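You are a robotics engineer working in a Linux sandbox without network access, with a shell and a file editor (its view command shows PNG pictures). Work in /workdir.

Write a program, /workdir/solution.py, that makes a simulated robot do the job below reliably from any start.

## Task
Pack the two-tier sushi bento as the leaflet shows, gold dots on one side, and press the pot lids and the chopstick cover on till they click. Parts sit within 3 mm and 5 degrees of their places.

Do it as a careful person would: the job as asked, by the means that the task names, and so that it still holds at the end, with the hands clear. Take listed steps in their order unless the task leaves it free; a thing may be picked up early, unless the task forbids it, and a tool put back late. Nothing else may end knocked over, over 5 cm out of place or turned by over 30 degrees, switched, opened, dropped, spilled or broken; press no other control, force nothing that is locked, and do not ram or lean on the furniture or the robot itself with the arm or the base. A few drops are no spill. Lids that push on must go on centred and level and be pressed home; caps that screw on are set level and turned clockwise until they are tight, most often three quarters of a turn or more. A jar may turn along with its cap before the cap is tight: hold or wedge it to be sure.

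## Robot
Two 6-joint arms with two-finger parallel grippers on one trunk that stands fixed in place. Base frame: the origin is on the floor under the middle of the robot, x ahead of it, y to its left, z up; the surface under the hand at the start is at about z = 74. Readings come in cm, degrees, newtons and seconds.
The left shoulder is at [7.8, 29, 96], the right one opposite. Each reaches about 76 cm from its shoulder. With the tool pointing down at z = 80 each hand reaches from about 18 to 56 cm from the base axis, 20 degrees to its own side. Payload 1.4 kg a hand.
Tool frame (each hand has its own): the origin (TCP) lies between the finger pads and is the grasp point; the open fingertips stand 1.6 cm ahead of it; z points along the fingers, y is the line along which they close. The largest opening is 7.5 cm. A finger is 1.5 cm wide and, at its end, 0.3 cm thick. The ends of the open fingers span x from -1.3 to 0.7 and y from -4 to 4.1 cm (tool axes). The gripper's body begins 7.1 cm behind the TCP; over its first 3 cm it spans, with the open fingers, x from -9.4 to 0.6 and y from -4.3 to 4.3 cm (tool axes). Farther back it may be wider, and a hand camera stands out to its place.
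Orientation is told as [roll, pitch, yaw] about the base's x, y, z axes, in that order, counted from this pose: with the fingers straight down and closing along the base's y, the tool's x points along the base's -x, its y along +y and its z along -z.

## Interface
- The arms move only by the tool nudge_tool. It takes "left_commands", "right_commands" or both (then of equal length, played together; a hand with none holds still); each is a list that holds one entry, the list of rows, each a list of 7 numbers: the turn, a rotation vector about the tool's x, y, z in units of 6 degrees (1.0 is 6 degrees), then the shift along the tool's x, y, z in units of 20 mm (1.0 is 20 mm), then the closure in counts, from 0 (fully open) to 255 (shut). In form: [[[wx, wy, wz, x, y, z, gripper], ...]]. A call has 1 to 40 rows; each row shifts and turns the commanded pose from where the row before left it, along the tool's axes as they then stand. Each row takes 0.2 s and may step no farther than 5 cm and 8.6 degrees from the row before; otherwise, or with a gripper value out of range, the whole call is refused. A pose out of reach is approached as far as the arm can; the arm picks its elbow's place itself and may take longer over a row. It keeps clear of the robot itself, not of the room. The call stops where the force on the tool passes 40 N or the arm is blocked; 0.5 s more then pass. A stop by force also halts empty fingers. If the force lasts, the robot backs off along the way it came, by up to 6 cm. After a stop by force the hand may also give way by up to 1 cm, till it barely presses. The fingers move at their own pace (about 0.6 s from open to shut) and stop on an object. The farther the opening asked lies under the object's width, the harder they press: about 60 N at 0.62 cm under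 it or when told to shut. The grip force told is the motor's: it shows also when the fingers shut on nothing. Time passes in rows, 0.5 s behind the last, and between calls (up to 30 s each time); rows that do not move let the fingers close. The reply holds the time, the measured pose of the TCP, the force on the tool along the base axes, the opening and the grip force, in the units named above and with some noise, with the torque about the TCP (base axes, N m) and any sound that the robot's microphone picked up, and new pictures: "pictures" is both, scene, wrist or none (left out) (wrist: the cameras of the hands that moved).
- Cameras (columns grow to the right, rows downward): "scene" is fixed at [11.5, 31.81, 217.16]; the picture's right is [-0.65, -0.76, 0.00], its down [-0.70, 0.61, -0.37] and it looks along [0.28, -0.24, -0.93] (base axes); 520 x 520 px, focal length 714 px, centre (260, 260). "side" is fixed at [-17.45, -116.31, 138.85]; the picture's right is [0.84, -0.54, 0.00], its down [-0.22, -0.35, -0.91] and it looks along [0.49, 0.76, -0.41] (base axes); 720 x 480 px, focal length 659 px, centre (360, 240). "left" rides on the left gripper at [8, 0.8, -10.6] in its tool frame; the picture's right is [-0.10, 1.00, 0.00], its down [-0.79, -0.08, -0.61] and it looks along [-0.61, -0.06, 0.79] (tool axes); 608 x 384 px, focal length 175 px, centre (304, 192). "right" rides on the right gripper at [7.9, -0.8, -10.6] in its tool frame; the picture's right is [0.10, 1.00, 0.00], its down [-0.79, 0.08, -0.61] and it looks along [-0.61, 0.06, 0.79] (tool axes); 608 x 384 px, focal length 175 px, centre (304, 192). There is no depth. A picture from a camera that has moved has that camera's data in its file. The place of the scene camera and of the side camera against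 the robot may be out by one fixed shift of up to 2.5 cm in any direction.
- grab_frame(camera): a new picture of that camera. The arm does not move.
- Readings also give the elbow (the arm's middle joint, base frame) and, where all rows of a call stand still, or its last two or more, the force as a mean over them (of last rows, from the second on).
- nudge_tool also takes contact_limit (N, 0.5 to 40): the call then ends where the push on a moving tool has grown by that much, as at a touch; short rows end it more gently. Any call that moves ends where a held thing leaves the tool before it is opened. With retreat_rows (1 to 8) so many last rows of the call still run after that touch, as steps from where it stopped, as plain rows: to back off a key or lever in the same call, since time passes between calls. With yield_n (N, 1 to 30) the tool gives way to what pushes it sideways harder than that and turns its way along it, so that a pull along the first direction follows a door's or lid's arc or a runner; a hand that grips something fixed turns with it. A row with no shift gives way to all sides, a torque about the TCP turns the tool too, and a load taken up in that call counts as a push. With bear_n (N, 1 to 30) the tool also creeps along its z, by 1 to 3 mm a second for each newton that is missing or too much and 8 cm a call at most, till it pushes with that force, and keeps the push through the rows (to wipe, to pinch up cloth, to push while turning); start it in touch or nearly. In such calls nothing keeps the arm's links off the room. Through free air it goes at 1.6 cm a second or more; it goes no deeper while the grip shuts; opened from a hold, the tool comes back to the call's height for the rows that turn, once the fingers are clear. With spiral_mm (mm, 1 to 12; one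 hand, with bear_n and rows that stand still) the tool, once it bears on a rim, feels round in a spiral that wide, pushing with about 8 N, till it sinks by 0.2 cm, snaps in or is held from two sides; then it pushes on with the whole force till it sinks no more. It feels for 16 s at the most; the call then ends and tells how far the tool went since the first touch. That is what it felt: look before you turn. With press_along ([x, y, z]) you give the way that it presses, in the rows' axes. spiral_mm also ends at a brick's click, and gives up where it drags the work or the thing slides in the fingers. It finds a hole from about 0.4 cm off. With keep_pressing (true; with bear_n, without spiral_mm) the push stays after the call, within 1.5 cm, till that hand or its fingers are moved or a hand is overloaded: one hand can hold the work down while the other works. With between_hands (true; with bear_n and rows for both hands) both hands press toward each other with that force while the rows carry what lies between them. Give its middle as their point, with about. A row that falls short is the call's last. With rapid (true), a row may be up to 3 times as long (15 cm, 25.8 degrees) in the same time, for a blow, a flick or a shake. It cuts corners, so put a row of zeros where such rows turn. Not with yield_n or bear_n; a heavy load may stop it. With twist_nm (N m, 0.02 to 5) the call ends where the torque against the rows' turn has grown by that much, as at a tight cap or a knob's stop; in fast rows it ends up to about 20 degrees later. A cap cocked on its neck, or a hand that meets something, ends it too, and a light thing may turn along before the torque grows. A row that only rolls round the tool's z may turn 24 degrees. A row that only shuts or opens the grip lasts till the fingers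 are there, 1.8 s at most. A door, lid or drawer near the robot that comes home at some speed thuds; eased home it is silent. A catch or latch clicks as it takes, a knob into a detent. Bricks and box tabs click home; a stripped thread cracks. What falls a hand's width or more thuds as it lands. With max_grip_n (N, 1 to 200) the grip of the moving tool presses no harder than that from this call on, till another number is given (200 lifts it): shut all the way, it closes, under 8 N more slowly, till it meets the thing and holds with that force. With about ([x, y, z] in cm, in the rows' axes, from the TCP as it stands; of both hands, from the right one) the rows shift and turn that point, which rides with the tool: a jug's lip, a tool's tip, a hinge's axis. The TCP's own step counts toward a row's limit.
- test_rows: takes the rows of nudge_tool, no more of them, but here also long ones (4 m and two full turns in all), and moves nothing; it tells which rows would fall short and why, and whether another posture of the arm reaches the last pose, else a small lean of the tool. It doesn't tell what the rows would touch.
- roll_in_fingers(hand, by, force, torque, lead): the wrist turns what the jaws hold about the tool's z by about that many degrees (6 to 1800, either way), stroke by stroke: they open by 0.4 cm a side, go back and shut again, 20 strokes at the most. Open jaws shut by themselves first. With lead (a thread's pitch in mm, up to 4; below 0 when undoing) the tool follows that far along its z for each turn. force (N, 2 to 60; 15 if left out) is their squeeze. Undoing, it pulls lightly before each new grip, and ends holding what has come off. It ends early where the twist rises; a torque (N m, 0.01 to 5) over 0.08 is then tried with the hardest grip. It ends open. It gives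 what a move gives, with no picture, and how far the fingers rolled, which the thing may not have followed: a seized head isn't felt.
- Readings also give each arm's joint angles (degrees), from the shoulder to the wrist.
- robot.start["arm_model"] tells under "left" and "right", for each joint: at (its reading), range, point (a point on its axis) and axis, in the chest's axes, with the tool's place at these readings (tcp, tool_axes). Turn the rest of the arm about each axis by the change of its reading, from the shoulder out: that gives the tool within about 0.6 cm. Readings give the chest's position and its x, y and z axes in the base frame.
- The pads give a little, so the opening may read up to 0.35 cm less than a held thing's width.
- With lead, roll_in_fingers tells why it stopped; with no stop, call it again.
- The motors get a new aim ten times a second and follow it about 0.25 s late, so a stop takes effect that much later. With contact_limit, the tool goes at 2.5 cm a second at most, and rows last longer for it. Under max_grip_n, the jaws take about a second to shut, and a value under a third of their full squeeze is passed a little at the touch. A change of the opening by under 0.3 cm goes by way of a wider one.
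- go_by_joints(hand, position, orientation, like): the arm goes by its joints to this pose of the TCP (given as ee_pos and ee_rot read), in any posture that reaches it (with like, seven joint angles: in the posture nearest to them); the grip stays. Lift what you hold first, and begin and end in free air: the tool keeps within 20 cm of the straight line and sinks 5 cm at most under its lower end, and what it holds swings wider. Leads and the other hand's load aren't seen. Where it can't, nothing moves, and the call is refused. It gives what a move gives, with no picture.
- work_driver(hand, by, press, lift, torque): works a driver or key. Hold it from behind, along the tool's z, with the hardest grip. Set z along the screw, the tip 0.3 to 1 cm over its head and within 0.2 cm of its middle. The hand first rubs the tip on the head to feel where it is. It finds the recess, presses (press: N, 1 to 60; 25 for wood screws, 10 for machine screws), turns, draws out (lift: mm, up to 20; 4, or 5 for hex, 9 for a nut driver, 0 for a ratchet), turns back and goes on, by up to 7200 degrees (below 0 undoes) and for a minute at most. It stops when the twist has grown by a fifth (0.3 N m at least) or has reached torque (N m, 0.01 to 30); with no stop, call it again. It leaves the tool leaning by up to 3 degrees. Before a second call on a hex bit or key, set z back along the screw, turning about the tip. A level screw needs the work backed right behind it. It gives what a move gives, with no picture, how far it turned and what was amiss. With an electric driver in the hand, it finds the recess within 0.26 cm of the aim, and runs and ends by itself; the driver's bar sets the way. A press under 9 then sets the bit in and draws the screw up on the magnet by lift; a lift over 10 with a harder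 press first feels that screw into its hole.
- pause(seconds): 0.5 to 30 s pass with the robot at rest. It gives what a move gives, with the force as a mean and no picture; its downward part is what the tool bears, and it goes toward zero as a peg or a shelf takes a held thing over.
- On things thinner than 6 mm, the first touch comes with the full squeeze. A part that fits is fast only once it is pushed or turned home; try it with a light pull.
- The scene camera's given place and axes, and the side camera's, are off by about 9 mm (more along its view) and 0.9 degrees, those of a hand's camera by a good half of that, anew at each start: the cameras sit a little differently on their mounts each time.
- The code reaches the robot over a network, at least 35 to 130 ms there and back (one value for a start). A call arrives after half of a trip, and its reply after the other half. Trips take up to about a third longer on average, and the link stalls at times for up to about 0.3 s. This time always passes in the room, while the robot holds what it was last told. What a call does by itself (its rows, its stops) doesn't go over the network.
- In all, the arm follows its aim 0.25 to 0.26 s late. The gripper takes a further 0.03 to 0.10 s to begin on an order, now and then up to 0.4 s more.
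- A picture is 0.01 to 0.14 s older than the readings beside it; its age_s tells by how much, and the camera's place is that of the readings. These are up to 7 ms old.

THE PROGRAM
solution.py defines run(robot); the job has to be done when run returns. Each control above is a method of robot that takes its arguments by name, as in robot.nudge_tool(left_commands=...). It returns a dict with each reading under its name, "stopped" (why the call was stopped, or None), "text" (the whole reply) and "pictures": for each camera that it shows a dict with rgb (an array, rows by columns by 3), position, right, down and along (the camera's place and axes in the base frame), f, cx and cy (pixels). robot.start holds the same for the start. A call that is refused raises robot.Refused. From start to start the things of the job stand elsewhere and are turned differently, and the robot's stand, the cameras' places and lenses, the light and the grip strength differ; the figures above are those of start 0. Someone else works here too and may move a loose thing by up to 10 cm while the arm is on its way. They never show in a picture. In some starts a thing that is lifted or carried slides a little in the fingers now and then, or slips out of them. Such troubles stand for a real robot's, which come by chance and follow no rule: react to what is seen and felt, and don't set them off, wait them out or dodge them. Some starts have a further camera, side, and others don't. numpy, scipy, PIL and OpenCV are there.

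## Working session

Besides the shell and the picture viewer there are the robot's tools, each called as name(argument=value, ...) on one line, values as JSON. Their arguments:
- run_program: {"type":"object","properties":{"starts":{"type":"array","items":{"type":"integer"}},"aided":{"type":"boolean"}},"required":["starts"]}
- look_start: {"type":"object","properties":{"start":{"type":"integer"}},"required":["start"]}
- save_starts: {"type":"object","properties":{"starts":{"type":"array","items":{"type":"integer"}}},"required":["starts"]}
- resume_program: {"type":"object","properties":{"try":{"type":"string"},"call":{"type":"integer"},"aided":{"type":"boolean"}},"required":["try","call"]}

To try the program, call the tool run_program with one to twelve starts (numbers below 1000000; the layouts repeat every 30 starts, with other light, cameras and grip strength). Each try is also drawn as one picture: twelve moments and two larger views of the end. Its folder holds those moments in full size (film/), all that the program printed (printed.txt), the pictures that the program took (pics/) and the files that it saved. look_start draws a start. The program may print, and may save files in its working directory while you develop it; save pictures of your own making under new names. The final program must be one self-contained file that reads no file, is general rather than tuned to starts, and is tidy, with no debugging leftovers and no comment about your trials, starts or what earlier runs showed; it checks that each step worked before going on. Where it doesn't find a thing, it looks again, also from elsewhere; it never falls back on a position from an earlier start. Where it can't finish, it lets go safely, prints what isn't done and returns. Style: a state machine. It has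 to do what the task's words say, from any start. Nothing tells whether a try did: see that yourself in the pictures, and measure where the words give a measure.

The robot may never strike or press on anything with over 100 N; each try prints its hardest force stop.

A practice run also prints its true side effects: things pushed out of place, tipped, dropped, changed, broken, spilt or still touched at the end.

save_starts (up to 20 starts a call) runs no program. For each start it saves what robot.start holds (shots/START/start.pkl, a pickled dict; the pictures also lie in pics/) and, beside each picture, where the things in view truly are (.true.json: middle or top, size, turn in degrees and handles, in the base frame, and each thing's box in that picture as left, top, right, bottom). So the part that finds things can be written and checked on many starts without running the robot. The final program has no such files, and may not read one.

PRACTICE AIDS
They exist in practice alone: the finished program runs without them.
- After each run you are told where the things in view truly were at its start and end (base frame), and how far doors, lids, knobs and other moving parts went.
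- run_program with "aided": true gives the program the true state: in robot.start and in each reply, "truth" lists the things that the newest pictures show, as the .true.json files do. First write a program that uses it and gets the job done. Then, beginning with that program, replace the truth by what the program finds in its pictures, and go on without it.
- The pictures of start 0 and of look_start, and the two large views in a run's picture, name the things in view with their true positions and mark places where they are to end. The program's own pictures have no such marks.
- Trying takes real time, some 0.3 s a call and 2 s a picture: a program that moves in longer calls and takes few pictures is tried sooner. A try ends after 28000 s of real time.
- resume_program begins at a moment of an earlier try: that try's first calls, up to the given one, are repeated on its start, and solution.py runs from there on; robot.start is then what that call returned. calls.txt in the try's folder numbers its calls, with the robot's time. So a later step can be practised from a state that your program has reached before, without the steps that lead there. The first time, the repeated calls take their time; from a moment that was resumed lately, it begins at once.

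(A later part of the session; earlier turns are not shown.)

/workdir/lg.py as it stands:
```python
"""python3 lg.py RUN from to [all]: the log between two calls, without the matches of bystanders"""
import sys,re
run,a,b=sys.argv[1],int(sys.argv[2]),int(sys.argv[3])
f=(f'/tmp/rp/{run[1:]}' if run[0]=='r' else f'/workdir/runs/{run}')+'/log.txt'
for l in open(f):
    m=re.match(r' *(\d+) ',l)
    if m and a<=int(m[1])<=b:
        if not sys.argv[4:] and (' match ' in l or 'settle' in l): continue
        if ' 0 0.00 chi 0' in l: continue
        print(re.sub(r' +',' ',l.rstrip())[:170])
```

```bash
cd /workdir && python lg.py 030_start27 96 160 | grep -v "settle\|snap\|ends" | cut -c1-150 | head -100; python lg.py 030_start27 46 69 | grep -v "settle\|snap\|ends\|TRUTH" | cut -c1-150 | tail -22
```

```text
 96 descend 0.06 aside 0.03 held 0.19 -0.41 [0.3, 1.2, -0.1]
 96 STATE GRASP 20 divider real 271
 97 TRUTH divider [-0.37 0.23 -0.02] yaw 0.2 lean 1.4/0
 100 width 0.22 0.3 51.7 [-0.15 0.01 -0.03 -0.09 -0. -0.05]
 101 rise [-0.02 -0. 0.75]
 102 rise [-0.01 0.02 2.08]
 103 TRUTH divider [-0.41 0.26 -0.14] yaw 0.4 lean 1.3/1
 103 in hand [0.15 0. 0.03 0. 0. 0. ]
 103 STATE CARRY 20 divider real 282
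 103 route 0.3 0 0
 104 swing left 9 [ 4.34 -30.98 71.53 75.38 -4.85 -0.41] lead [ 1.19 -0.48 0.06]
 105 route 0.3 0 2
 106 swing right 24 [ 22.76 6.27 121.9 28.88 -7.27 -14.4 ] lead [-0.04 -0.08 -0.05]
 106 STATE SET_DOWN 20 divider real 293
 107 TRUTH divider [ 0.38 -0.35 -0.47] yaw -0.2 lean 0.3/0 rel [ 0.43 0. -0.48]
 107 TRUTH black tier [-0.05 -0.35 0.02] yaw 0.2 lean 0.3/0
 107 align 5.00: 1.42 5.48 2.3
 109 descend 4.98 aside 0.13 held 0.10 -0.04 [0.0, 0.9, 0.0]
 110 TRUTH divider [ 0.41 -0.3 -0.41] yaw 0.2 lean 1.7/2 rel [ 0.47 0.06 -0.43]
 110 TRUTH black tier [-0.06 -0.36 0.02] yaw 0.3 lean 0.2/0
 110 align 5.00: 0.15 4.94 0.3
 111 descend 4.53 aside 0.10 held 0.09 -0.03 [-0.3, 0.4, -0.9]
 112 descend 4.22 aside 0.11 held 0.10 0.08 [0.4, 0.2, -0.6]
 113 descend 3.76 aside 0.06 held 0.08 0.02 [0.0, -0.1, 0.6]
 114 descend 3.37 aside 0.08 held 0.05 0.01 [-0.1, 0.4, 0.3]
 115 descend 3.11 aside 0.24 held 0.24 0.15 [-0.1, -0.2, 0.1]
 116 descend 3.01 aside 0.26 held 0.50 0.43 [-2.5, -0.6, 4.1]
 117 descend 3.04 aside 0.29 held 0.96 0.93 [-2.2, -0.9, 4.2]
 119 tip 0.1 [ 1.73 -0.07 3.03] [-1.2, 0.3, 5.8]
 120 tip 0.4 [1.69 0.08 3.01] [1.8, -1.0, 0.9]
 121 tip 0.7 [ 1.28 -0.04 3. ] [1.5, 0.0, 1.5]
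 122 tip 1.0 [ 0.81 -0.12 2.98] [0.3, 0.1, 2.2]
 123 tip 1.3 [ 0.58 -0.18 2.97] [0.9, -0.2, 1.4]
 124 tip 1.6 [ 0.25 -0.17 2.92] [1.9, -0.1, 0.8]
 125 tip 1.9 [ 0.03 -0.2 2.95] [1.9, 0.2, 1.4]
 126 tip 2.2 [-0.31 -0.16 2.92] [2.3, 0.3, 0.0]
 127 tip 2.5 [-0.59 -0.09 2.92] [1.8, -1.3, 0.2]
 129 TRUTH divider [ 0.48 -0.35 -0.4 ] yaw 0.0 lean 3.7/4 rel [ 0.52 -0.04 -0.42]
 129 TRUTH black tier [-0.04 -0.31 0.02] yaw 0.8 lean 0.2/0
 129 align 3.30: 1.09 3.46 4.4
 137 TRUTH divider [ 0.6 -0.23 -0.22] yaw 0.1 lean 1.2/0 rel [-0.33 -0.07 -0.23]
 137 TRUTH black tier [ 0.94 -0.15 0.01] yaw 2.9 lean 0.3/0
 137 align 3.30: 0.09 3.35 1.7
 139 descend 3.03 aside 0.11 held 0.51 0.30 [-0.1, -0.4, 1.8]
 140 descend 2.96 aside 0.14 held 0.64 0.52 [-2.2, 0.2, 4.7]
 141 descend 2.93 aside 0.15 held 0.79 0.78 [-3.2, -0.3, 6.5]
 143 descend 2.89 aside 0.17 held 0.17 0.54 [-4.9, -1.4, 7.0]
 144 descend 2.43 aside 0.14 held 0.25 0.65 [-3.9, 0.0, 8.4]
 145 descend 2.00 aside 0.12 held 0.37 0.83 [-7.4, -0.4, 11.1]
 146 descend 1.86 aside 0.10 held 0.48 1.29 [-9.0, -2.5, 16.4]
 148 TRUTH divider [ 0.58 -0.28 -0.59] yaw 0.4 lean 0.6/8 rel [-0.21 -0.09 -0.6 ]
 148 TRUTH black tier [ 0.79 -0.2 0.01] yaw 1.7 lean 0.3/0
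 148 seated? [-0.58 0. -0.52] [-0.33 0.18 1.46 -0.04 -0.79 0.77] 0
 149 TRUTH divider [ 0.61 -0.29 -0.6 ] yaw 0.5 lean 0.6/8 rel [-0.17 -0.06 -0.61]
 149 TRUTH black tier [ 0.78 -0.23 0.01] yaw 1.4 lean 0.3/0
 149 align 3.30: 0.37 1.97 1.3
 154 TRUTH divider [ 0.56 -0.29 -0.67] yaw -0.3 lean 0.2/7 rel [-0.31 -0.36 0.22]
 154 TRUTH black tier [ 0.87 0.06 -0.89] yaw 2.4 lean 0.3/5
 154 TROUBLE the black tier is not where it was
 154 STATE PUT_BACK 20 divider real 346
 154 route 0.3 0 0
 155 swing left 9 [ 3.9 -30.83 71.3 75.76 -4.3 -0.44] lead [ 1.23 -0.45 0.11]
 156 route 0.3 0 2
 157 REPLY None [] {'heard': 'thud, thud'}
 157 swing right 23 [67.48 63.04 31.52 64.17 10.87 30.17] lead [-0.08 0.16 -0.12]
 159 descend 3.89 aside 0.11 held 0.08 -0.15 [-0.9, -3.4, -0.6]
 160 descend 3.75 aside 0.26 held 0.25 0.17 [0.4, 0.6, 3.2]
 52 route 0.3 0 0
 53 swing right 18 [-60.09 44.59 49.95 86.26 -0.7 -0.01] lead [ 0.15 0.05 -0.14]
 54 route 0.3 0 0
 55 swing right 13 [-43.04 59.28 22.2 87.22 -0.91 -0.06] lead [ 0. 0.02 -0.3 ]
 56 route 0.3 0 0
 57 swing right 14 [-24.39 56.42 31.84 69.14 -1.08 -0.19] lead [-0.07 -0.01 0.18]
 58 route 0.3 0 0
 59 swing right 20 [-12.01 7.01 105.64 68.36 -0.69 -0.59] lead [-0.05 0.09 0.1 ]
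 60 route 0.3 0 0
 61 swing right 16 [ 6.93 53.59 34.41 92.89 -0.5 0.17] lead [-0.14 0.2 0. ]
 62 route 0.3 0 0
 63 swing right 19 [48.13 29.63 75.09 76.28 -0.12 0.87] lead [-0.15 0.27 0.21]
 64 route 0.3 0 0
 65 swing right 13 [37. 51.93 36.03 80.84 -0.12 0.39] lead [ 0.02 -0.05 -0.13]
 66 route 0.3 0 0
 67 swing right 39 [-84.39 -19.9 104.84 84.77 -0.17 -0.4 ] lead [-0.19 0.15 -0.04]
 67 route 0.3 0 0
 68 REPLY stopped in row 29 (left hand): the arm was blocked; the commanded pose is now the measured one [] {'stopped in row 29 (left hand)': 'the arm
 68 TROUBLE the left arm stopped: stopped in row 29 (left hand): the arm was blocked; the commanded pose is now the measured one
 68 STATE RECOVER 20 None real 193
 68 route 0.3 0 0
 69 swing left 31 [-86.67 -21.47 108.01 80.85 3.92 1.43] lead [-0.54 0.5 0.87]
```

```bash
cd /workdir; ls; wc -l m/*.py; cat m/h_task.py
```

```text
acc.py
b1.py
b2.py
b3.py
b4.py
b5.py
b6.py
b7.py
b8.py
bak
build.py
cal.py
ck.py
col1.py
col2.py
crop.py
dev.py
e1.py
e2.py
e3.py
e4.py
ed.py
f1.txt
f2.txt
f3.py
f4.py
f5.py
far.py
feas.py
feas2.py
fing.py
fit0.py
fit1.py
fit2.py
fr.py
hand1.py
hyst.py
jm.py
jm2.py
jm3.py
kin0.py
kin1.py
kin2.py
kin3.py
ld.py
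leaf.py
leaf2.py
leaf3.py
leaf4.py
leaf5.py
leaf6.py
leaf7.py
leaf8.py
lg.py
lib.py
m
meas0.py
meas1.py
meas1b.py
meas2.py
meas3.py
meas4.py
meas5.py
meas6.py
one.py
pics
prof.py
q1.py
q10.py
q11.py
q12.py
q13.py
q14.py
q15.py
q16.py
q2.py
q3.py
q4.py
q5.py
q6.py
q7.py
q8.py
q9.py
rep.py
rp.py
rr.py
runs
sc1.py
shots
solution.py
src
st.py
start0
stiff.py
sv.py
t1.py
tl.py
util.py
v
x_cam.py
x_dither.py
x_div.py
x_drag.py
x_last.py
x_q.py
x_short.py
x_skip.py
   245 m/a_geometry.py
   231 m/b_parts.py
   294 m/c_vision.py
   256 m/d_world.py
   219 m/e_arm.py
   159 m/f_sight.py
   498 m/g_space.py
   514 m/h_task.py
  2416 total


# -------------------------------------------------------------------------------------- the job

# A step puts a part of some kind on its seat in the frame of the host, maybe through a gate: a close fit that begins
# at some height over the seat and has so much play along its x and y. A part with a push is pressed on till it clicks.
Step = namedtuple('Step', 'kind host seat gate push', defaults=(None, 0.0))
Gate = namedtuple('Gate', 'height play')
# A move takes a part to a seat; with no host, that is a free spot from where another move can take it on.
Move = namedtuple('Move', 'cost arm grasp host seat')

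UPPER_FLOOR = FOOT + FLOOR
SLOT, RIM, RING = Gate(2.8, (0, 0.09)), Gate(FOOT, (0.1, 0.1)), Gate(0.5, (0.15, 0.15))
STEPS = [
    *(Step(DIVIDER, BLACK_TIER, upright(x, 0, FLOOR, 90), SLOT) for x in (SLOT_X, -SLOT_X)),
    *(Step(MAKI[filling], BLACK_TIER, shift(x, y, FLOOR))
      for filling, x in (('carrot', -CELL_X), ('avocado', 0), ('cabbage', CELL_X)) for y in (ROW_Y, -ROW_Y)),
    Step(RED_TIER, BLACK_TIER, shift(z=TIER_HEIGHT - FOOT), RIM),
    Step(DIVIDER, RED_TIER, upright(SLOT_X, 0, UPPER_FLOOR, 90), SLOT),
    Step(CHILLI_POT, RED_TIER, shift(CELL_X, ROW_Y, UPPER_FLOOR), RING),
    Step(PEANUT_POT, RED_TIER, shift(CELL_X, -ROW_Y, UPPER_FLOOR), RING),
    *(Step(POT_LID, pot, shift(z=1.6), Gate(0.6, (0.12, 0.12)), 25) for pot in (CHILLI_POT, PEANUT_POT)),
    Step(ROLL, RED_TIER, shift(-6.3, 0, UPPER_FLOOR)),
    Step(BALL, RED_TIER, shift(-0.6, 0, UPPER_FLOOR)),
    Step(LID, RED_TIER, shift(z=TIER_HEIGHT), RIM),
    *(Step(CHOPSTICK, LID, shift(0, y, CRADLE_BED), Gate(0.9, (0, 0.2))) for y in (CRADLE_Y, -CRADLE_Y)),
    Step(COVER, LID, shift(z=PLATE_TOP), Gate(1.5, (0.15, 0.15)), 34),
]
KINDS = [step.kind for step in STEPS]
NUDGES = np.array([(1, 0), (-1, 0), (0, 1), (0, -1), (1, 1), (-1, -1), (1, -1), (-1, 1), (2, 0), (-2, 0), (0, 2), (0, -2)])
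PATIENCE = 8


class State(Enum):
    SURVEY = auto()
    CHOOSE = auto()
    SEARCH = auto()
    LOCATE = auto()
    PLAN = auto()
    DRAW_NEARER = auto()
    APPROACH = auto()
    GRASP = auto()
    CARRY = auto()
    SET_DOWN = auto()
    LAY_ASIDE = auto()
    RELEASE = auto()
    PRESS = auto()
    CHECK = auto()
    INSPECT = auto()
    RECOVER = auto()
    PUT_BACK = auto()
    FINISH = auto()
    DONE = auto()


class Job:
    """The state machine. Each state is a method that returns the next state."""

    def __init__(self, robot):
        self.robot, self.space = robot, Workspace(robot)
        self.model = self.space.model
        self.placed, self.uncovered = [None] * len(STEPS), []
        self.troubles, self.redone, self.dragged = [[] for _ in STEPS], [0] * len(STEPS), [0] * len(STEPS)
        self.index, self.part, self.move, self.origin, self.clicks = 0, None, None, None, 0
        self.spots, self.target = [], None

    def run(self, state):
        while state is not State.DONE:
            state = checkpoint(self, state)  #D
            try:
                state = getattr(self, state.name.lower())()
            except (Trouble, self.robot.Refused, np.linalg.LinAlgError) as trouble:
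                log('TROUBLE', trouble)  #D
                state = self.after(state, trouble)
        if not all(self.placed):
            print('Not done:', ', '.join(step.kind.name for step, part in zip(STEPS, self.placed) if not part))
            print('Because', self.troubles[self.index][-1])

    def after(self, state, trouble):
        """The state that follows some trouble."""
        self.troubles[self.index].append(str(trouble))
        if self.target and state in (State.DRAW_NEARER, State.APPROACH, State.GRASP):
            self.space.bad_poses.append(self.target)
        if not self.given_up():
            return State.SURVEY if state is State.SURVEY else State.RECOVER
        if state is State.FINISH:
            return State.DONE
        return State.PUT_BACK if state is not State.PUT_BACK and self.move and self.move.arm.held else State.FINISH

    def given_up(self):
        return len(self.troubles[self.index]) > PATIENCE or self.redone[self.index] > 4

    @property
    def step(self):
        return STEPS[self.index]

    def parts(self, kind):
        return [part for part in self.model.parts if part.kind is kind]

    def seat(self, step):
        return self.parts(step.host)[0].world() @ step.seat

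    def goal(self, offset=np.eye(4)):
        """Where the present move is to leave the part, or a pose that lies so from there."""
        return nearest_turn(self.part.kind.period, self.seat(self.step) @ offset, self.part.world())

    def grip(self):
        """Where the tool has to be to grasp the part."""
        grasp = self.move.grasp.reaching()
        return nearest_turn(self.part.kind.period, grasp.basis(self.part), self.move.arm.pose() @ inverse(grasp.pose)) @ grasp.pose

    def holding(self):
        """Whether the fingers stand as wide as the part."""
        return max(self.move.grasp.width - 0.6, 0.1) < self.move.arm.width < self.move.grasp.width + 0.6

    def sits(self, index, within):
        """Measures by sight whether the part of a step sits in its place."""
        step, part = STEPS[index], self.placed[index]
        host = self.parts(step.host)[0]
        if not (self.space.oversee if host.kind.mark and not part.kind.large else self.space.identify)(part, host):
            return False
        seat = nearest_turn(part.kind.period, self.seat(step), part.world())
        log('CHECK', part, step_of(inverse(seat) @ part.world()) * [1, 1, 1, 57, 57, 57])  #D
        above, lean = (0.3, 1.5) if part.kind.large else (0.8, 12) if part.kind is DIVIDER else (0.35, 6)
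        if abs(miss(part.world(), seat)[1]) > above or lean_of(part.world()) > lean:
            return False
        self.model.lay_flat(part, host, step.seat)
        aside, _, turned = miss(part.world(), nearest_turn(part.kind.period, self.seat(step), part.world()))
        log('  flat', step_of(inverse(self.seat(step)) @ part.world())[:2], '%.2f %.1f' % (aside, turned))  #D
        compare(self.space, [part, host])  #D
        return aside < (0.6 if part.kind is DIVIDER else 0.45 if step.gate else within) and turned < 18 * within

    def undo(self, index):
        """Marks a step as still to be done."""
        self.index, self.placed[index] = index, None
        self.redone[index] += 1
        if self.given_up():
            raise Trouble(f'the {self.step.kind.name} does not stay in its place')

    # States

    def survey(self):
        """Finds everything from above, and learns the errors of arms and cameras."""
        space = self.space
        space.look_from_above()
        self.model.parts.clear()
        space.find(LEAFLET, 1, [space.scene])
        dark = space.add(BLACK_TIER, min(space.candidates(LID, [space.scene], 2), key=lambda hit: abs(hit.y)))
        space.calibrate(space.right, dark, (BLACK_TIER, LID))
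        space.register(dark)
        self.model.parts[:] = [dark]
        space.find(LEAFLET, 1, [space.scene])
        for kind in (LID if dark.kind is BLACK_TIER else BLACK_TIER, RED_TIER, COVER):
            for part in space.find(kind, 1, [space.scene] + space.recent):
                space.register(part)
        space.complete(KINDS)
        snap(space, space.scene, space.overhead, [], [])  #D
        space.calibrate(space.left, dark, (dark.kind,))
        if not any(map(space.identify, self.parts(BLACK_TIER))):
            raise Trouble('the black tier is not to be found')
        space.chart()
        return State.CHOOSE

    def choose(self):
        """Takes up the first step that is not done, with the part for it that lies nearest to its seat."""
        if all(self.placed):
            return State.FINISH
        self.index = self.placed.index(None)
        if self.step.kind.large and self.uncovered:
            return State.INSPECT
        loose = [part for part in self.parts(self.step.kind) if part not in self.placed]
        if not loose:
            return State.SEARCH
        self.part = min(loose, key=lambda part: miss(part.world(), self.seat(self.step))[0])
        return State.LOCATE

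    def search(self):
        """Looks all over the table for a part that is not where it was."""
        self.part = self.space.seek(self.step.kind)
        if not self.part:
            raise Trouble(f'the {self.step.kind.name} is not to be found')
        return State.PLAN

    def locate(self):
        if not self.space.confirm(self.part):
            raise Trouble(f'the {self.part} is not where it was')
        return State.PLAN

    def plan(self):
        """Chooses the arm and the grasp, and a spot to set the part down on the way if one move will not do."""
        space, part, seat = self.space, self.part, self.seat(self.step)
        self.spots, self.target = [], None
        moves, detour = [], 20 if part.kind is DIVIDER else 8 if part.kind.large else 2.5
        for arm in space.arms:
            cost, grasp = space.best_grasp(arm, part, None, seat, True)
            moves.append(Move(cost, arm, grasp, self.parts(self.step.host)[0], self.step.seat))
        self.move = min(moves, key=lambda move: move.cost)
        if self.move.cost > detour + 1.5:
            for spot in space.free_spots(part, seat):
                onward = detour + min(space.best_grasp(arm, part, spot, seat, True, self.move.cost + 5)[0] for arm in space.arms)
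                self.spots += [spot] if np.isfinite(onward) else []
                for arm in space.arms:
                    cost, grasp = space.best_grasp(arm, part, None, spot, False, self.move.cost - onward)
                    if cost + onward < self.move.cost:
                        self.move = Move(cost + onward, arm, grasp, None, spot)
        if self.move.grasp is None:
            return State.DRAW_NEARER
        log('move', part, self.move.arm.side, '%.1f' % self.move.cost, self.move.host, step_of(self.move.grasp.pose @ DOWN) * [1, 1, 1, 57, 57, 57])  #D
        return State.APPROACH

    def draw_nearer(self):
        """Drags a part to where it is easy to grasp, with the shut fingers on its top."""
        space, part = self.space, self.part
        arm, start = space.nearest_arm(part.world()[:3, 3]), part.world()
        self.dragged[self.index] += 1
        if self.dragged[self.index] > PATIENCE:
            raise Trouble(f'the {part} is out of reach')
        tools = space.drag_plan(arm, part)
        log('drag', len(tools), arm.tool.angles_for(tools[0]), (tools[0] - start)[:3, 3], (tools[-1] - tools[0])[:3, 3])  #D
        self.target = arm.side, tools[0]
        space.lift(arm)
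        arm.shut(20)
        space.travel(arm, space.hover(arm, tools[0]))
        for height in (1.5, -1.0):
            if space.look(arm, part)[0] is False or miss(part.world(), start)[0] > 2:
                raise Trouble(f'the {part} is not where it was')
            tool = shift(*(part.world() - start)[:3, 3]) @ tools[0]
            arm.settle(shift(z=miss(arm.pose(), tool)[1]) @ tool, 0.2, 0.5)
            arm.descend(tool, height, 0.4)
        if miss(arm.pose(), tool)[1] > 0.8:
            raise Trouble(f'the fingers do not come down on the {part}')
        offset, lag = shift(*(arm.pose() - tools[0])[:3, 3]), 0
        for tool in tools[1:]:
            before, expected = arm.pose(), part.world()
            arm.stroke(offset @ tool, 5 if part.kind.large else 3)
            expected = part.pose = shift(*(arm.pose() - before)[:2, 3]) @ expected
            self.model.loosen(part, spread(0.3, 0, 0, 2))
            seen = space.look(arm, part)[0]
            lag += miss(part.world(), expected)[0]
            log('  dragged', (arm.pose() - tool)[:3, 3], (part.world() - expected)[:3, 3], arm.reply[arm.side + '_force'])  #D
            if seen is False or lag > part.kind.radius / 2 + 0.2:
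                break
        arm.ease()
        arm.rise(2.5)
        if not part.kind.large:
            space.look_from_above()
            space.spot(part, 3)
        if not space.confirm(part) or miss(part.world(), start)[0] < 0.3:
            raise Trouble(f'the {part} does not come nearer')
        return State.PLAN

    def approach(self):
        """Brings the open fingers about the part; where one of them is lower, it comes down well clear of the part."""
        space, part, (_, arm, grasp, _, _) = self.space, self.part, self.move
        planned = space.effort(arm, part, grasp.basis(part), grasp.reaching(), 1.6)[1]
        if planned is None:
            raise Trouble(f'the {part} is out of reach')
        self.target, closing = (arm.side, planned), planned[:3, 1]
        clear = shift(*-1.3 * closing[:2] * closing[2])
        arm.opening = min(grasp.width + 1.6, WIDEST)
        space.travel(arm, space.hover(arm, clear @ planned))
        for height in (min(part.kind.height, 2.5) + 0.3, 0):
            if not space.look(arm, part)[0] or miss(self.grip(), planned)[0] > 2.5:
                raise Trouble(f'the {part} is not where it was')
            arm.settle(shift(z=miss(arm.pose(), self.grip())[1]) @ clear @ self.grip(), 0.15, 1.0)
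            arm.descend(clear @ self.grip(), height)
            if miss(arm.pose(), self.grip())[1] > height + 0.5 + abs(closing[2]):
                raise Trouble(f'the fingers met something on their way to the {part}')
        return State.GRASP

    def grasp(self):
        """Shuts the fingers, lifts the part a little and makes sure that it has come along."""
        space, part, (_, arm, grasp, _, _) = self.space, self.part, self.move
        space.look(arm, part)
        if not arm.settle(self.grip(), 0.08, 0.15):
            arm.slide(self.grip())
        arm.shut(part.kind.squeeze)
        log('width', arm.width, grasp.width, arm.reply[arm.side + '_gripper_force'], step_of(inverse(self.grip()) @ arm.pose()) * [1, 1, 1, 57, 57, 57])  #D
        if not self.holding():
            raise Trouble(f'the fingers missed the {part}')
        space.take_hold(arm, part, grasp)
        self.origin = arm.pose()
        arm.rise(2.0)
        seen = space.look(arm, part)[0]
        if (seen is False and grasp.width < 1) or not self.holding():
            raise Trouble(f'the {part} has not come along')
        log('in hand', step_of(part.pose @ grasp.pose) * [1, 1, 1, 57, 57, 57])  #D
        return State.CARRY if self.move.host else State.LAY_ASIDE

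    def lower_at(self, tool):
        """Sets the held part down on the table with the tool at this pose; tells whether its way was free."""
        space, arm = self.space, self.move.arm
        space.travel(arm, space.hover(arm, tool, 2))
        arm.settle(shift(z=miss(arm.pose(), tool)[1]) @ tool, 0.2, 0.5)
        arm.descend(tool, -1.5, 0.5)
        if not self.holding():
            raise Trouble(f'the {self.part} is not in the hand')
        return miss(arm.pose(), tool)[1] < 1.1

    def lay_aside(self):
        """Sets the part down on the chosen spot or, if it meets something there, on another free one."""
        space, part, (_, arm, grasp, _, chosen) = self.space, self.part, self.move
        for spot in [chosen] + self.spots:
            tool = space.effort(arm, part, spot, grasp, 0.8)[1]
            if tool is not None and all(math.dist(spot[:2, 3], bad) > 3 for bad in space.bad_spots):
                if self.lower_at(tool):
                    space.let_go(arm, None)
                    return State.LOCATE
                space.bad_spots.append(spot[:2, 3])
        raise Trouble(f'there is no room to set the {part} down')

    def carry(self):
        """Takes the part over its seat; a large one stays high, so that it does not hide its host."""
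        space, part, (_, arm, grasp, host, seat) = self.space, self.part, self.move
        tool = space.effort(arm, part, host.world() @ seat, grasp._replace(pose=inverse(part.pose)), 0.8)[1]
        if tool is None:
            tool = space.effort(arm, part, host.world() @ seat, grasp, 0.8)[1]
        if tool is None:
            raise Trouble(f'the {part} cannot be set down as it is held')
        space.travel(arm, space.hover(arm, tool, 7 if part.kind.large else 2))
        return State.SET_DOWN

    def watch(self, offset=np.eye(4)):
        """Looks at the held part and its host, and tells how far the part is from its goal."""
        seen = self.space.look(self.move.arm, self.part, self.move.host)
        if not self.holding():
            raise Trouble(f'the {self.part} is not in the hand')
        if seen[1] is False:
            raise Trouble(f'the {self.move.host} is not where it was')
        return miss(self.part.world(), self.goal(offset))

    def align(self, offset, height, within):
        """Brings the held part to this height over its seat, by sight; tells whether it got there."""
        arm, part = self.move.arm, self.part
        for _ in range(5):
            aside, above, turned = self.watch(offset)
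            tool = self.goal(offset) @ inverse(part.pose)
            log('  align %.2f: %.2f %.2f %.1f' % (height, aside, above, turned))  #D
            error, low = aside + turned * DEG * part.kind.radius / 3, above < height + 0.3
            if error < within and low:
                break
            if error > 0.3 and not low:
                arm.settle(shift(z=above) @ tool, 0.15, 0.5)
            if not arm.descend(tool, height if above < height + 4 else height + 2):
                return False
            if above < height + 4 and not arm.settle(shift(z=height) @ tool, within * 0.6, 0.15):
                return False
            if error < 2 * within and low:
                break
        return True

    def tip_in(self):
        """Gets a divider inside the rim by feel, as its camera sees it end on: it is set aslant with one end on the
        rim, and drawn along till that end drops in. Gives how far off the model then has it, along and in height."""
        arm, part, slant = self.move.arm, self.part, shift(1.4) @ turn('y', -2)
        if not self.align(slant, 5.0, 0.25) or arm.descend(self.goal(slant) @ inverse(part.pose), 2.6, 0.4):
            return np.eye(4)
        seat, start = self.seat(self.step), arm.pose()
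        levels = []
        for travel in np.arange(0.1, 2.6, 0.3):
            arm.stroke(shift(*-travel * seat[:3, 0]) @ start, 4)
            levels.append(miss(part.world(), seat)[1])
            log('  tip %.1f' % travel, (inverse(seat) @ part.world())[:3, 3], arm.reply[arm.side + '_force'])  #D
            if levels[-1] < levels[0] - 0.25:
                break
        arm.ease()
        return shift((inverse(seat) @ part.world())[0, 3] - 0.1, 0, np.clip(levels[0] - 3.55, -0.7, 0.7))

    def enter(self, gate):
        """Lowers the held part through a close fit; where it meets an edge it is lifted and tried a little aside.
        A large part hides its host, so it is left on the edge, where both can be seen before it is taken up again."""
        arm, part = self.move.arm, self.part
        nudges = [nudge * gate.play for nudge in NUDGES if (nudge * gate.play != 0).sum() == (nudge != 0).sum()]
        nudges = [(0, 0)] * 2 + (nudges[:8] if self.redone[self.index] or not part.kind.large else [])
        centre, outside = np.eye(4), True
        for tries, nudge in enumerate(nudges, 1):
            if part.kind is DIVIDER and outside:
                centre = self.tip_in()
            offset = centre @ shift(*nudge)
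            if self.align(offset, gate.height + (0.5 if part.kind.radius > 6 else 0.35), 0.1):
                tool = self.goal(offset) @ inverse(part.pose)
                arm.descend(tool, gate.height - 0.2, 0.3)
                arm.descend(tool, -1.0)
            if self.step.push and arm.clicks == self.clicks:
                arm.push(place(part.pose, part.kind.height * UP[None])[0], 10, gate.height + 0.3)
            height = self.watch(centre)[1]
            log('  seated?', offset[:3, 3], step_of(inverse(self.goal()) @ part.world()) * [1, 1, 1, 57, 57, 57], arm.clicks - self.clicks)  #D
            deep = gate.height - 0.25 if self.step.push else min(gate.height / 2 + 0.03, 0.8)
            if height < deep or (self.step.push and arm.clicks > self.clicks):
                return
            if part.kind.large and tries == len(nudges) and height < gate.height + 0.5:
                return
            outside = part.kind is not DIVIDER or height > gate.height + 0.55
            if outside:
                arm.rise(max(gate.height - height, 0) + 1.0)
        raise Trouble(f'the {part} does not go in')

    def set_down(self):
        """Lowers the part onto its seat. One that has no close fit there is then slid to its exact place."""
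        (_, arm, _, host, seat), part = self.move, self.part
        self.clicks = arm.clicks
        if self.step.gate:
            self.enter(self.step.gate)
            return State.RELEASE
        if self.align(np.eye(4), 0.35, 0.1):
            arm.descend(self.goal() @ inverse(part.pose), -1.0, 0.4)
        height = self.watch()[1]
        log('  seated?', step_of(inverse(self.goal()) @ part.world()) * [1, 1, 1, 57, 57, 57])  #D
        if height > 0.45:
            raise Trouble(f'the {part} meets something on its way down')
        self.model.lay_flat(part, host, seat)
        for _ in range(3):
            aside, _, turned = miss(part.world(), self.goal())
            log('  shove %.2f %.1f' % (aside, turned))  #D
            if aside < 0.1 and turned < 2:
                break
            arm.settle(shift(z=0.05) @ self.goal() @ inverse(part.pose), 0.06, 0.1)
            self.watch()
        return State.RELEASE

    def release(self):
        arm = self.move.arm
        self.space.let_go(arm, self.move.host)
        return State.PRESS if self.step.push and arm.clicks == self.clicks else State.CHECK

    def press(self):
        """Presses the part home with the shut fingers."""
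        space, part, arm = self.space, self.part, self.move.arm
        seen = space.identify(part, self.move.host)
        log('before press', step_of(inverse(self.goal()) @ part.world()) * [1, 1, 1, 57, 57, 57])  #D
        if not seen or miss(part.world(), self.goal())[0] > 0.35:
            return State.CHECK
        for x in (0, 7, -7) if part.kind.large else (0,):
            top = np.array([[x, 0, part.kind.height]])
            tool = space.poke(arm, place(part.world(), top)[0])
            arm.shut(20)
            space.travel(arm, space.hover(arm, tool, 2))
            space.look(arm, self.move.host, part)
            tool = space.poke(arm, place(part.world(), top)[0])
            arm.descend(tool, 0.5)
            arm.settle(shift(z=0.5) @ tool, 0.1, 0.2)
            arm.descend(tool, -1.0, 0.4)
            arm.push(FINGERTIP * UP, self.step.push, 1.5)
            log('pressed', miss(arm.pose(), tool), arm.clicks - self.clicks)  #D
            arm.rise(2.0)
            if arm.clicks > self.clicks:
                break
        return State.CHECK

    def check(self):
        """Accepts the step if its part has clicked, or sits well."""
        self.placed[self.index] = self.part
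        if self.step.push:
            self.sits(self.index, 0.27)  #D
            if self.move.arm.clicks == self.clicks:
                self.undo(self.index)
        elif self.sits(self.index, 0.2 if self.redone[self.index] < 2 else 0.27):
            self.uncovered += [] if self.step.gate else [self.index]
        else:
            self.undo(self.index)
        return State.CHOOSE

    def inspect(self):
        """Makes sure that the parts have stayed in their places, before they are covered."""
        while self.uncovered:
            index = self.uncovered[-1]
            well = self.sits(index, 0.27)
            self.uncovered.pop()
            if not well:
                self.undo(index)
                break
        return State.CHOOSE

    def recover(self):
        """Gets the hands clear, and finds out what has moved."""
        space, arm = self.space, self.move and self.move.arm
        if arm and arm.held and not self.holding():
            seat = self.seat(self.step)
            inside = self.parts(BLACK_TIER)[0].kind.hull.distance(
                place(inverse(self.parts(BLACK_TIER)[0].world()), arm.held.world()[None, :3, 3]) * [1, 1, 0], 1) < 0.5
            space.drop(arm, seat[2, 3] if inside else rest_height(self.part.kind), spread(1.5, 0.5, 8, 15))
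            arm.open(self.move.grasp.width + 0.8)
            if space.confirm(self.part):
                return State.PLAN
        elif arm and not arm.held and not arm.opening:
            arm.open(arm.width + 1.0)
        again = len(self.troubles[self.index]) % 3 == 0 and self.step.kind is not DIVIDER
        if arm and arm.held and (self.step.kind.large or again or not self.move.host):
            return State.PUT_BACK
        space.refresh(KINDS)
        if arm and arm.held:
            if not space.identify(self.move.host):
                raise Trouble(f'the {self.move.host} is not to be found')
            return State.CARRY
        return State.CHOOSE

    def put_back(self):
        """Lays the held part down where it was taken from."""
        self.lower_at(self.origin)
        self.space.let_go(self.move.arm, None)
        return State.FINISH if self.given_up() else State.LOCATE

    def finish(self):
        """Takes the hands clear; what one still holds is first lowered till it rests."""
        for arm in self.space.arms:
            if arm.held:
                arm.descend(arm.pose(), TABLE - arm.held.world()[2, 3] - 0.5)
                self.space.let_go(arm, None)
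            self.space.park(arm)
        return State.DONE


def run(robot):
    Job(robot).run(State.SURVEY)
```

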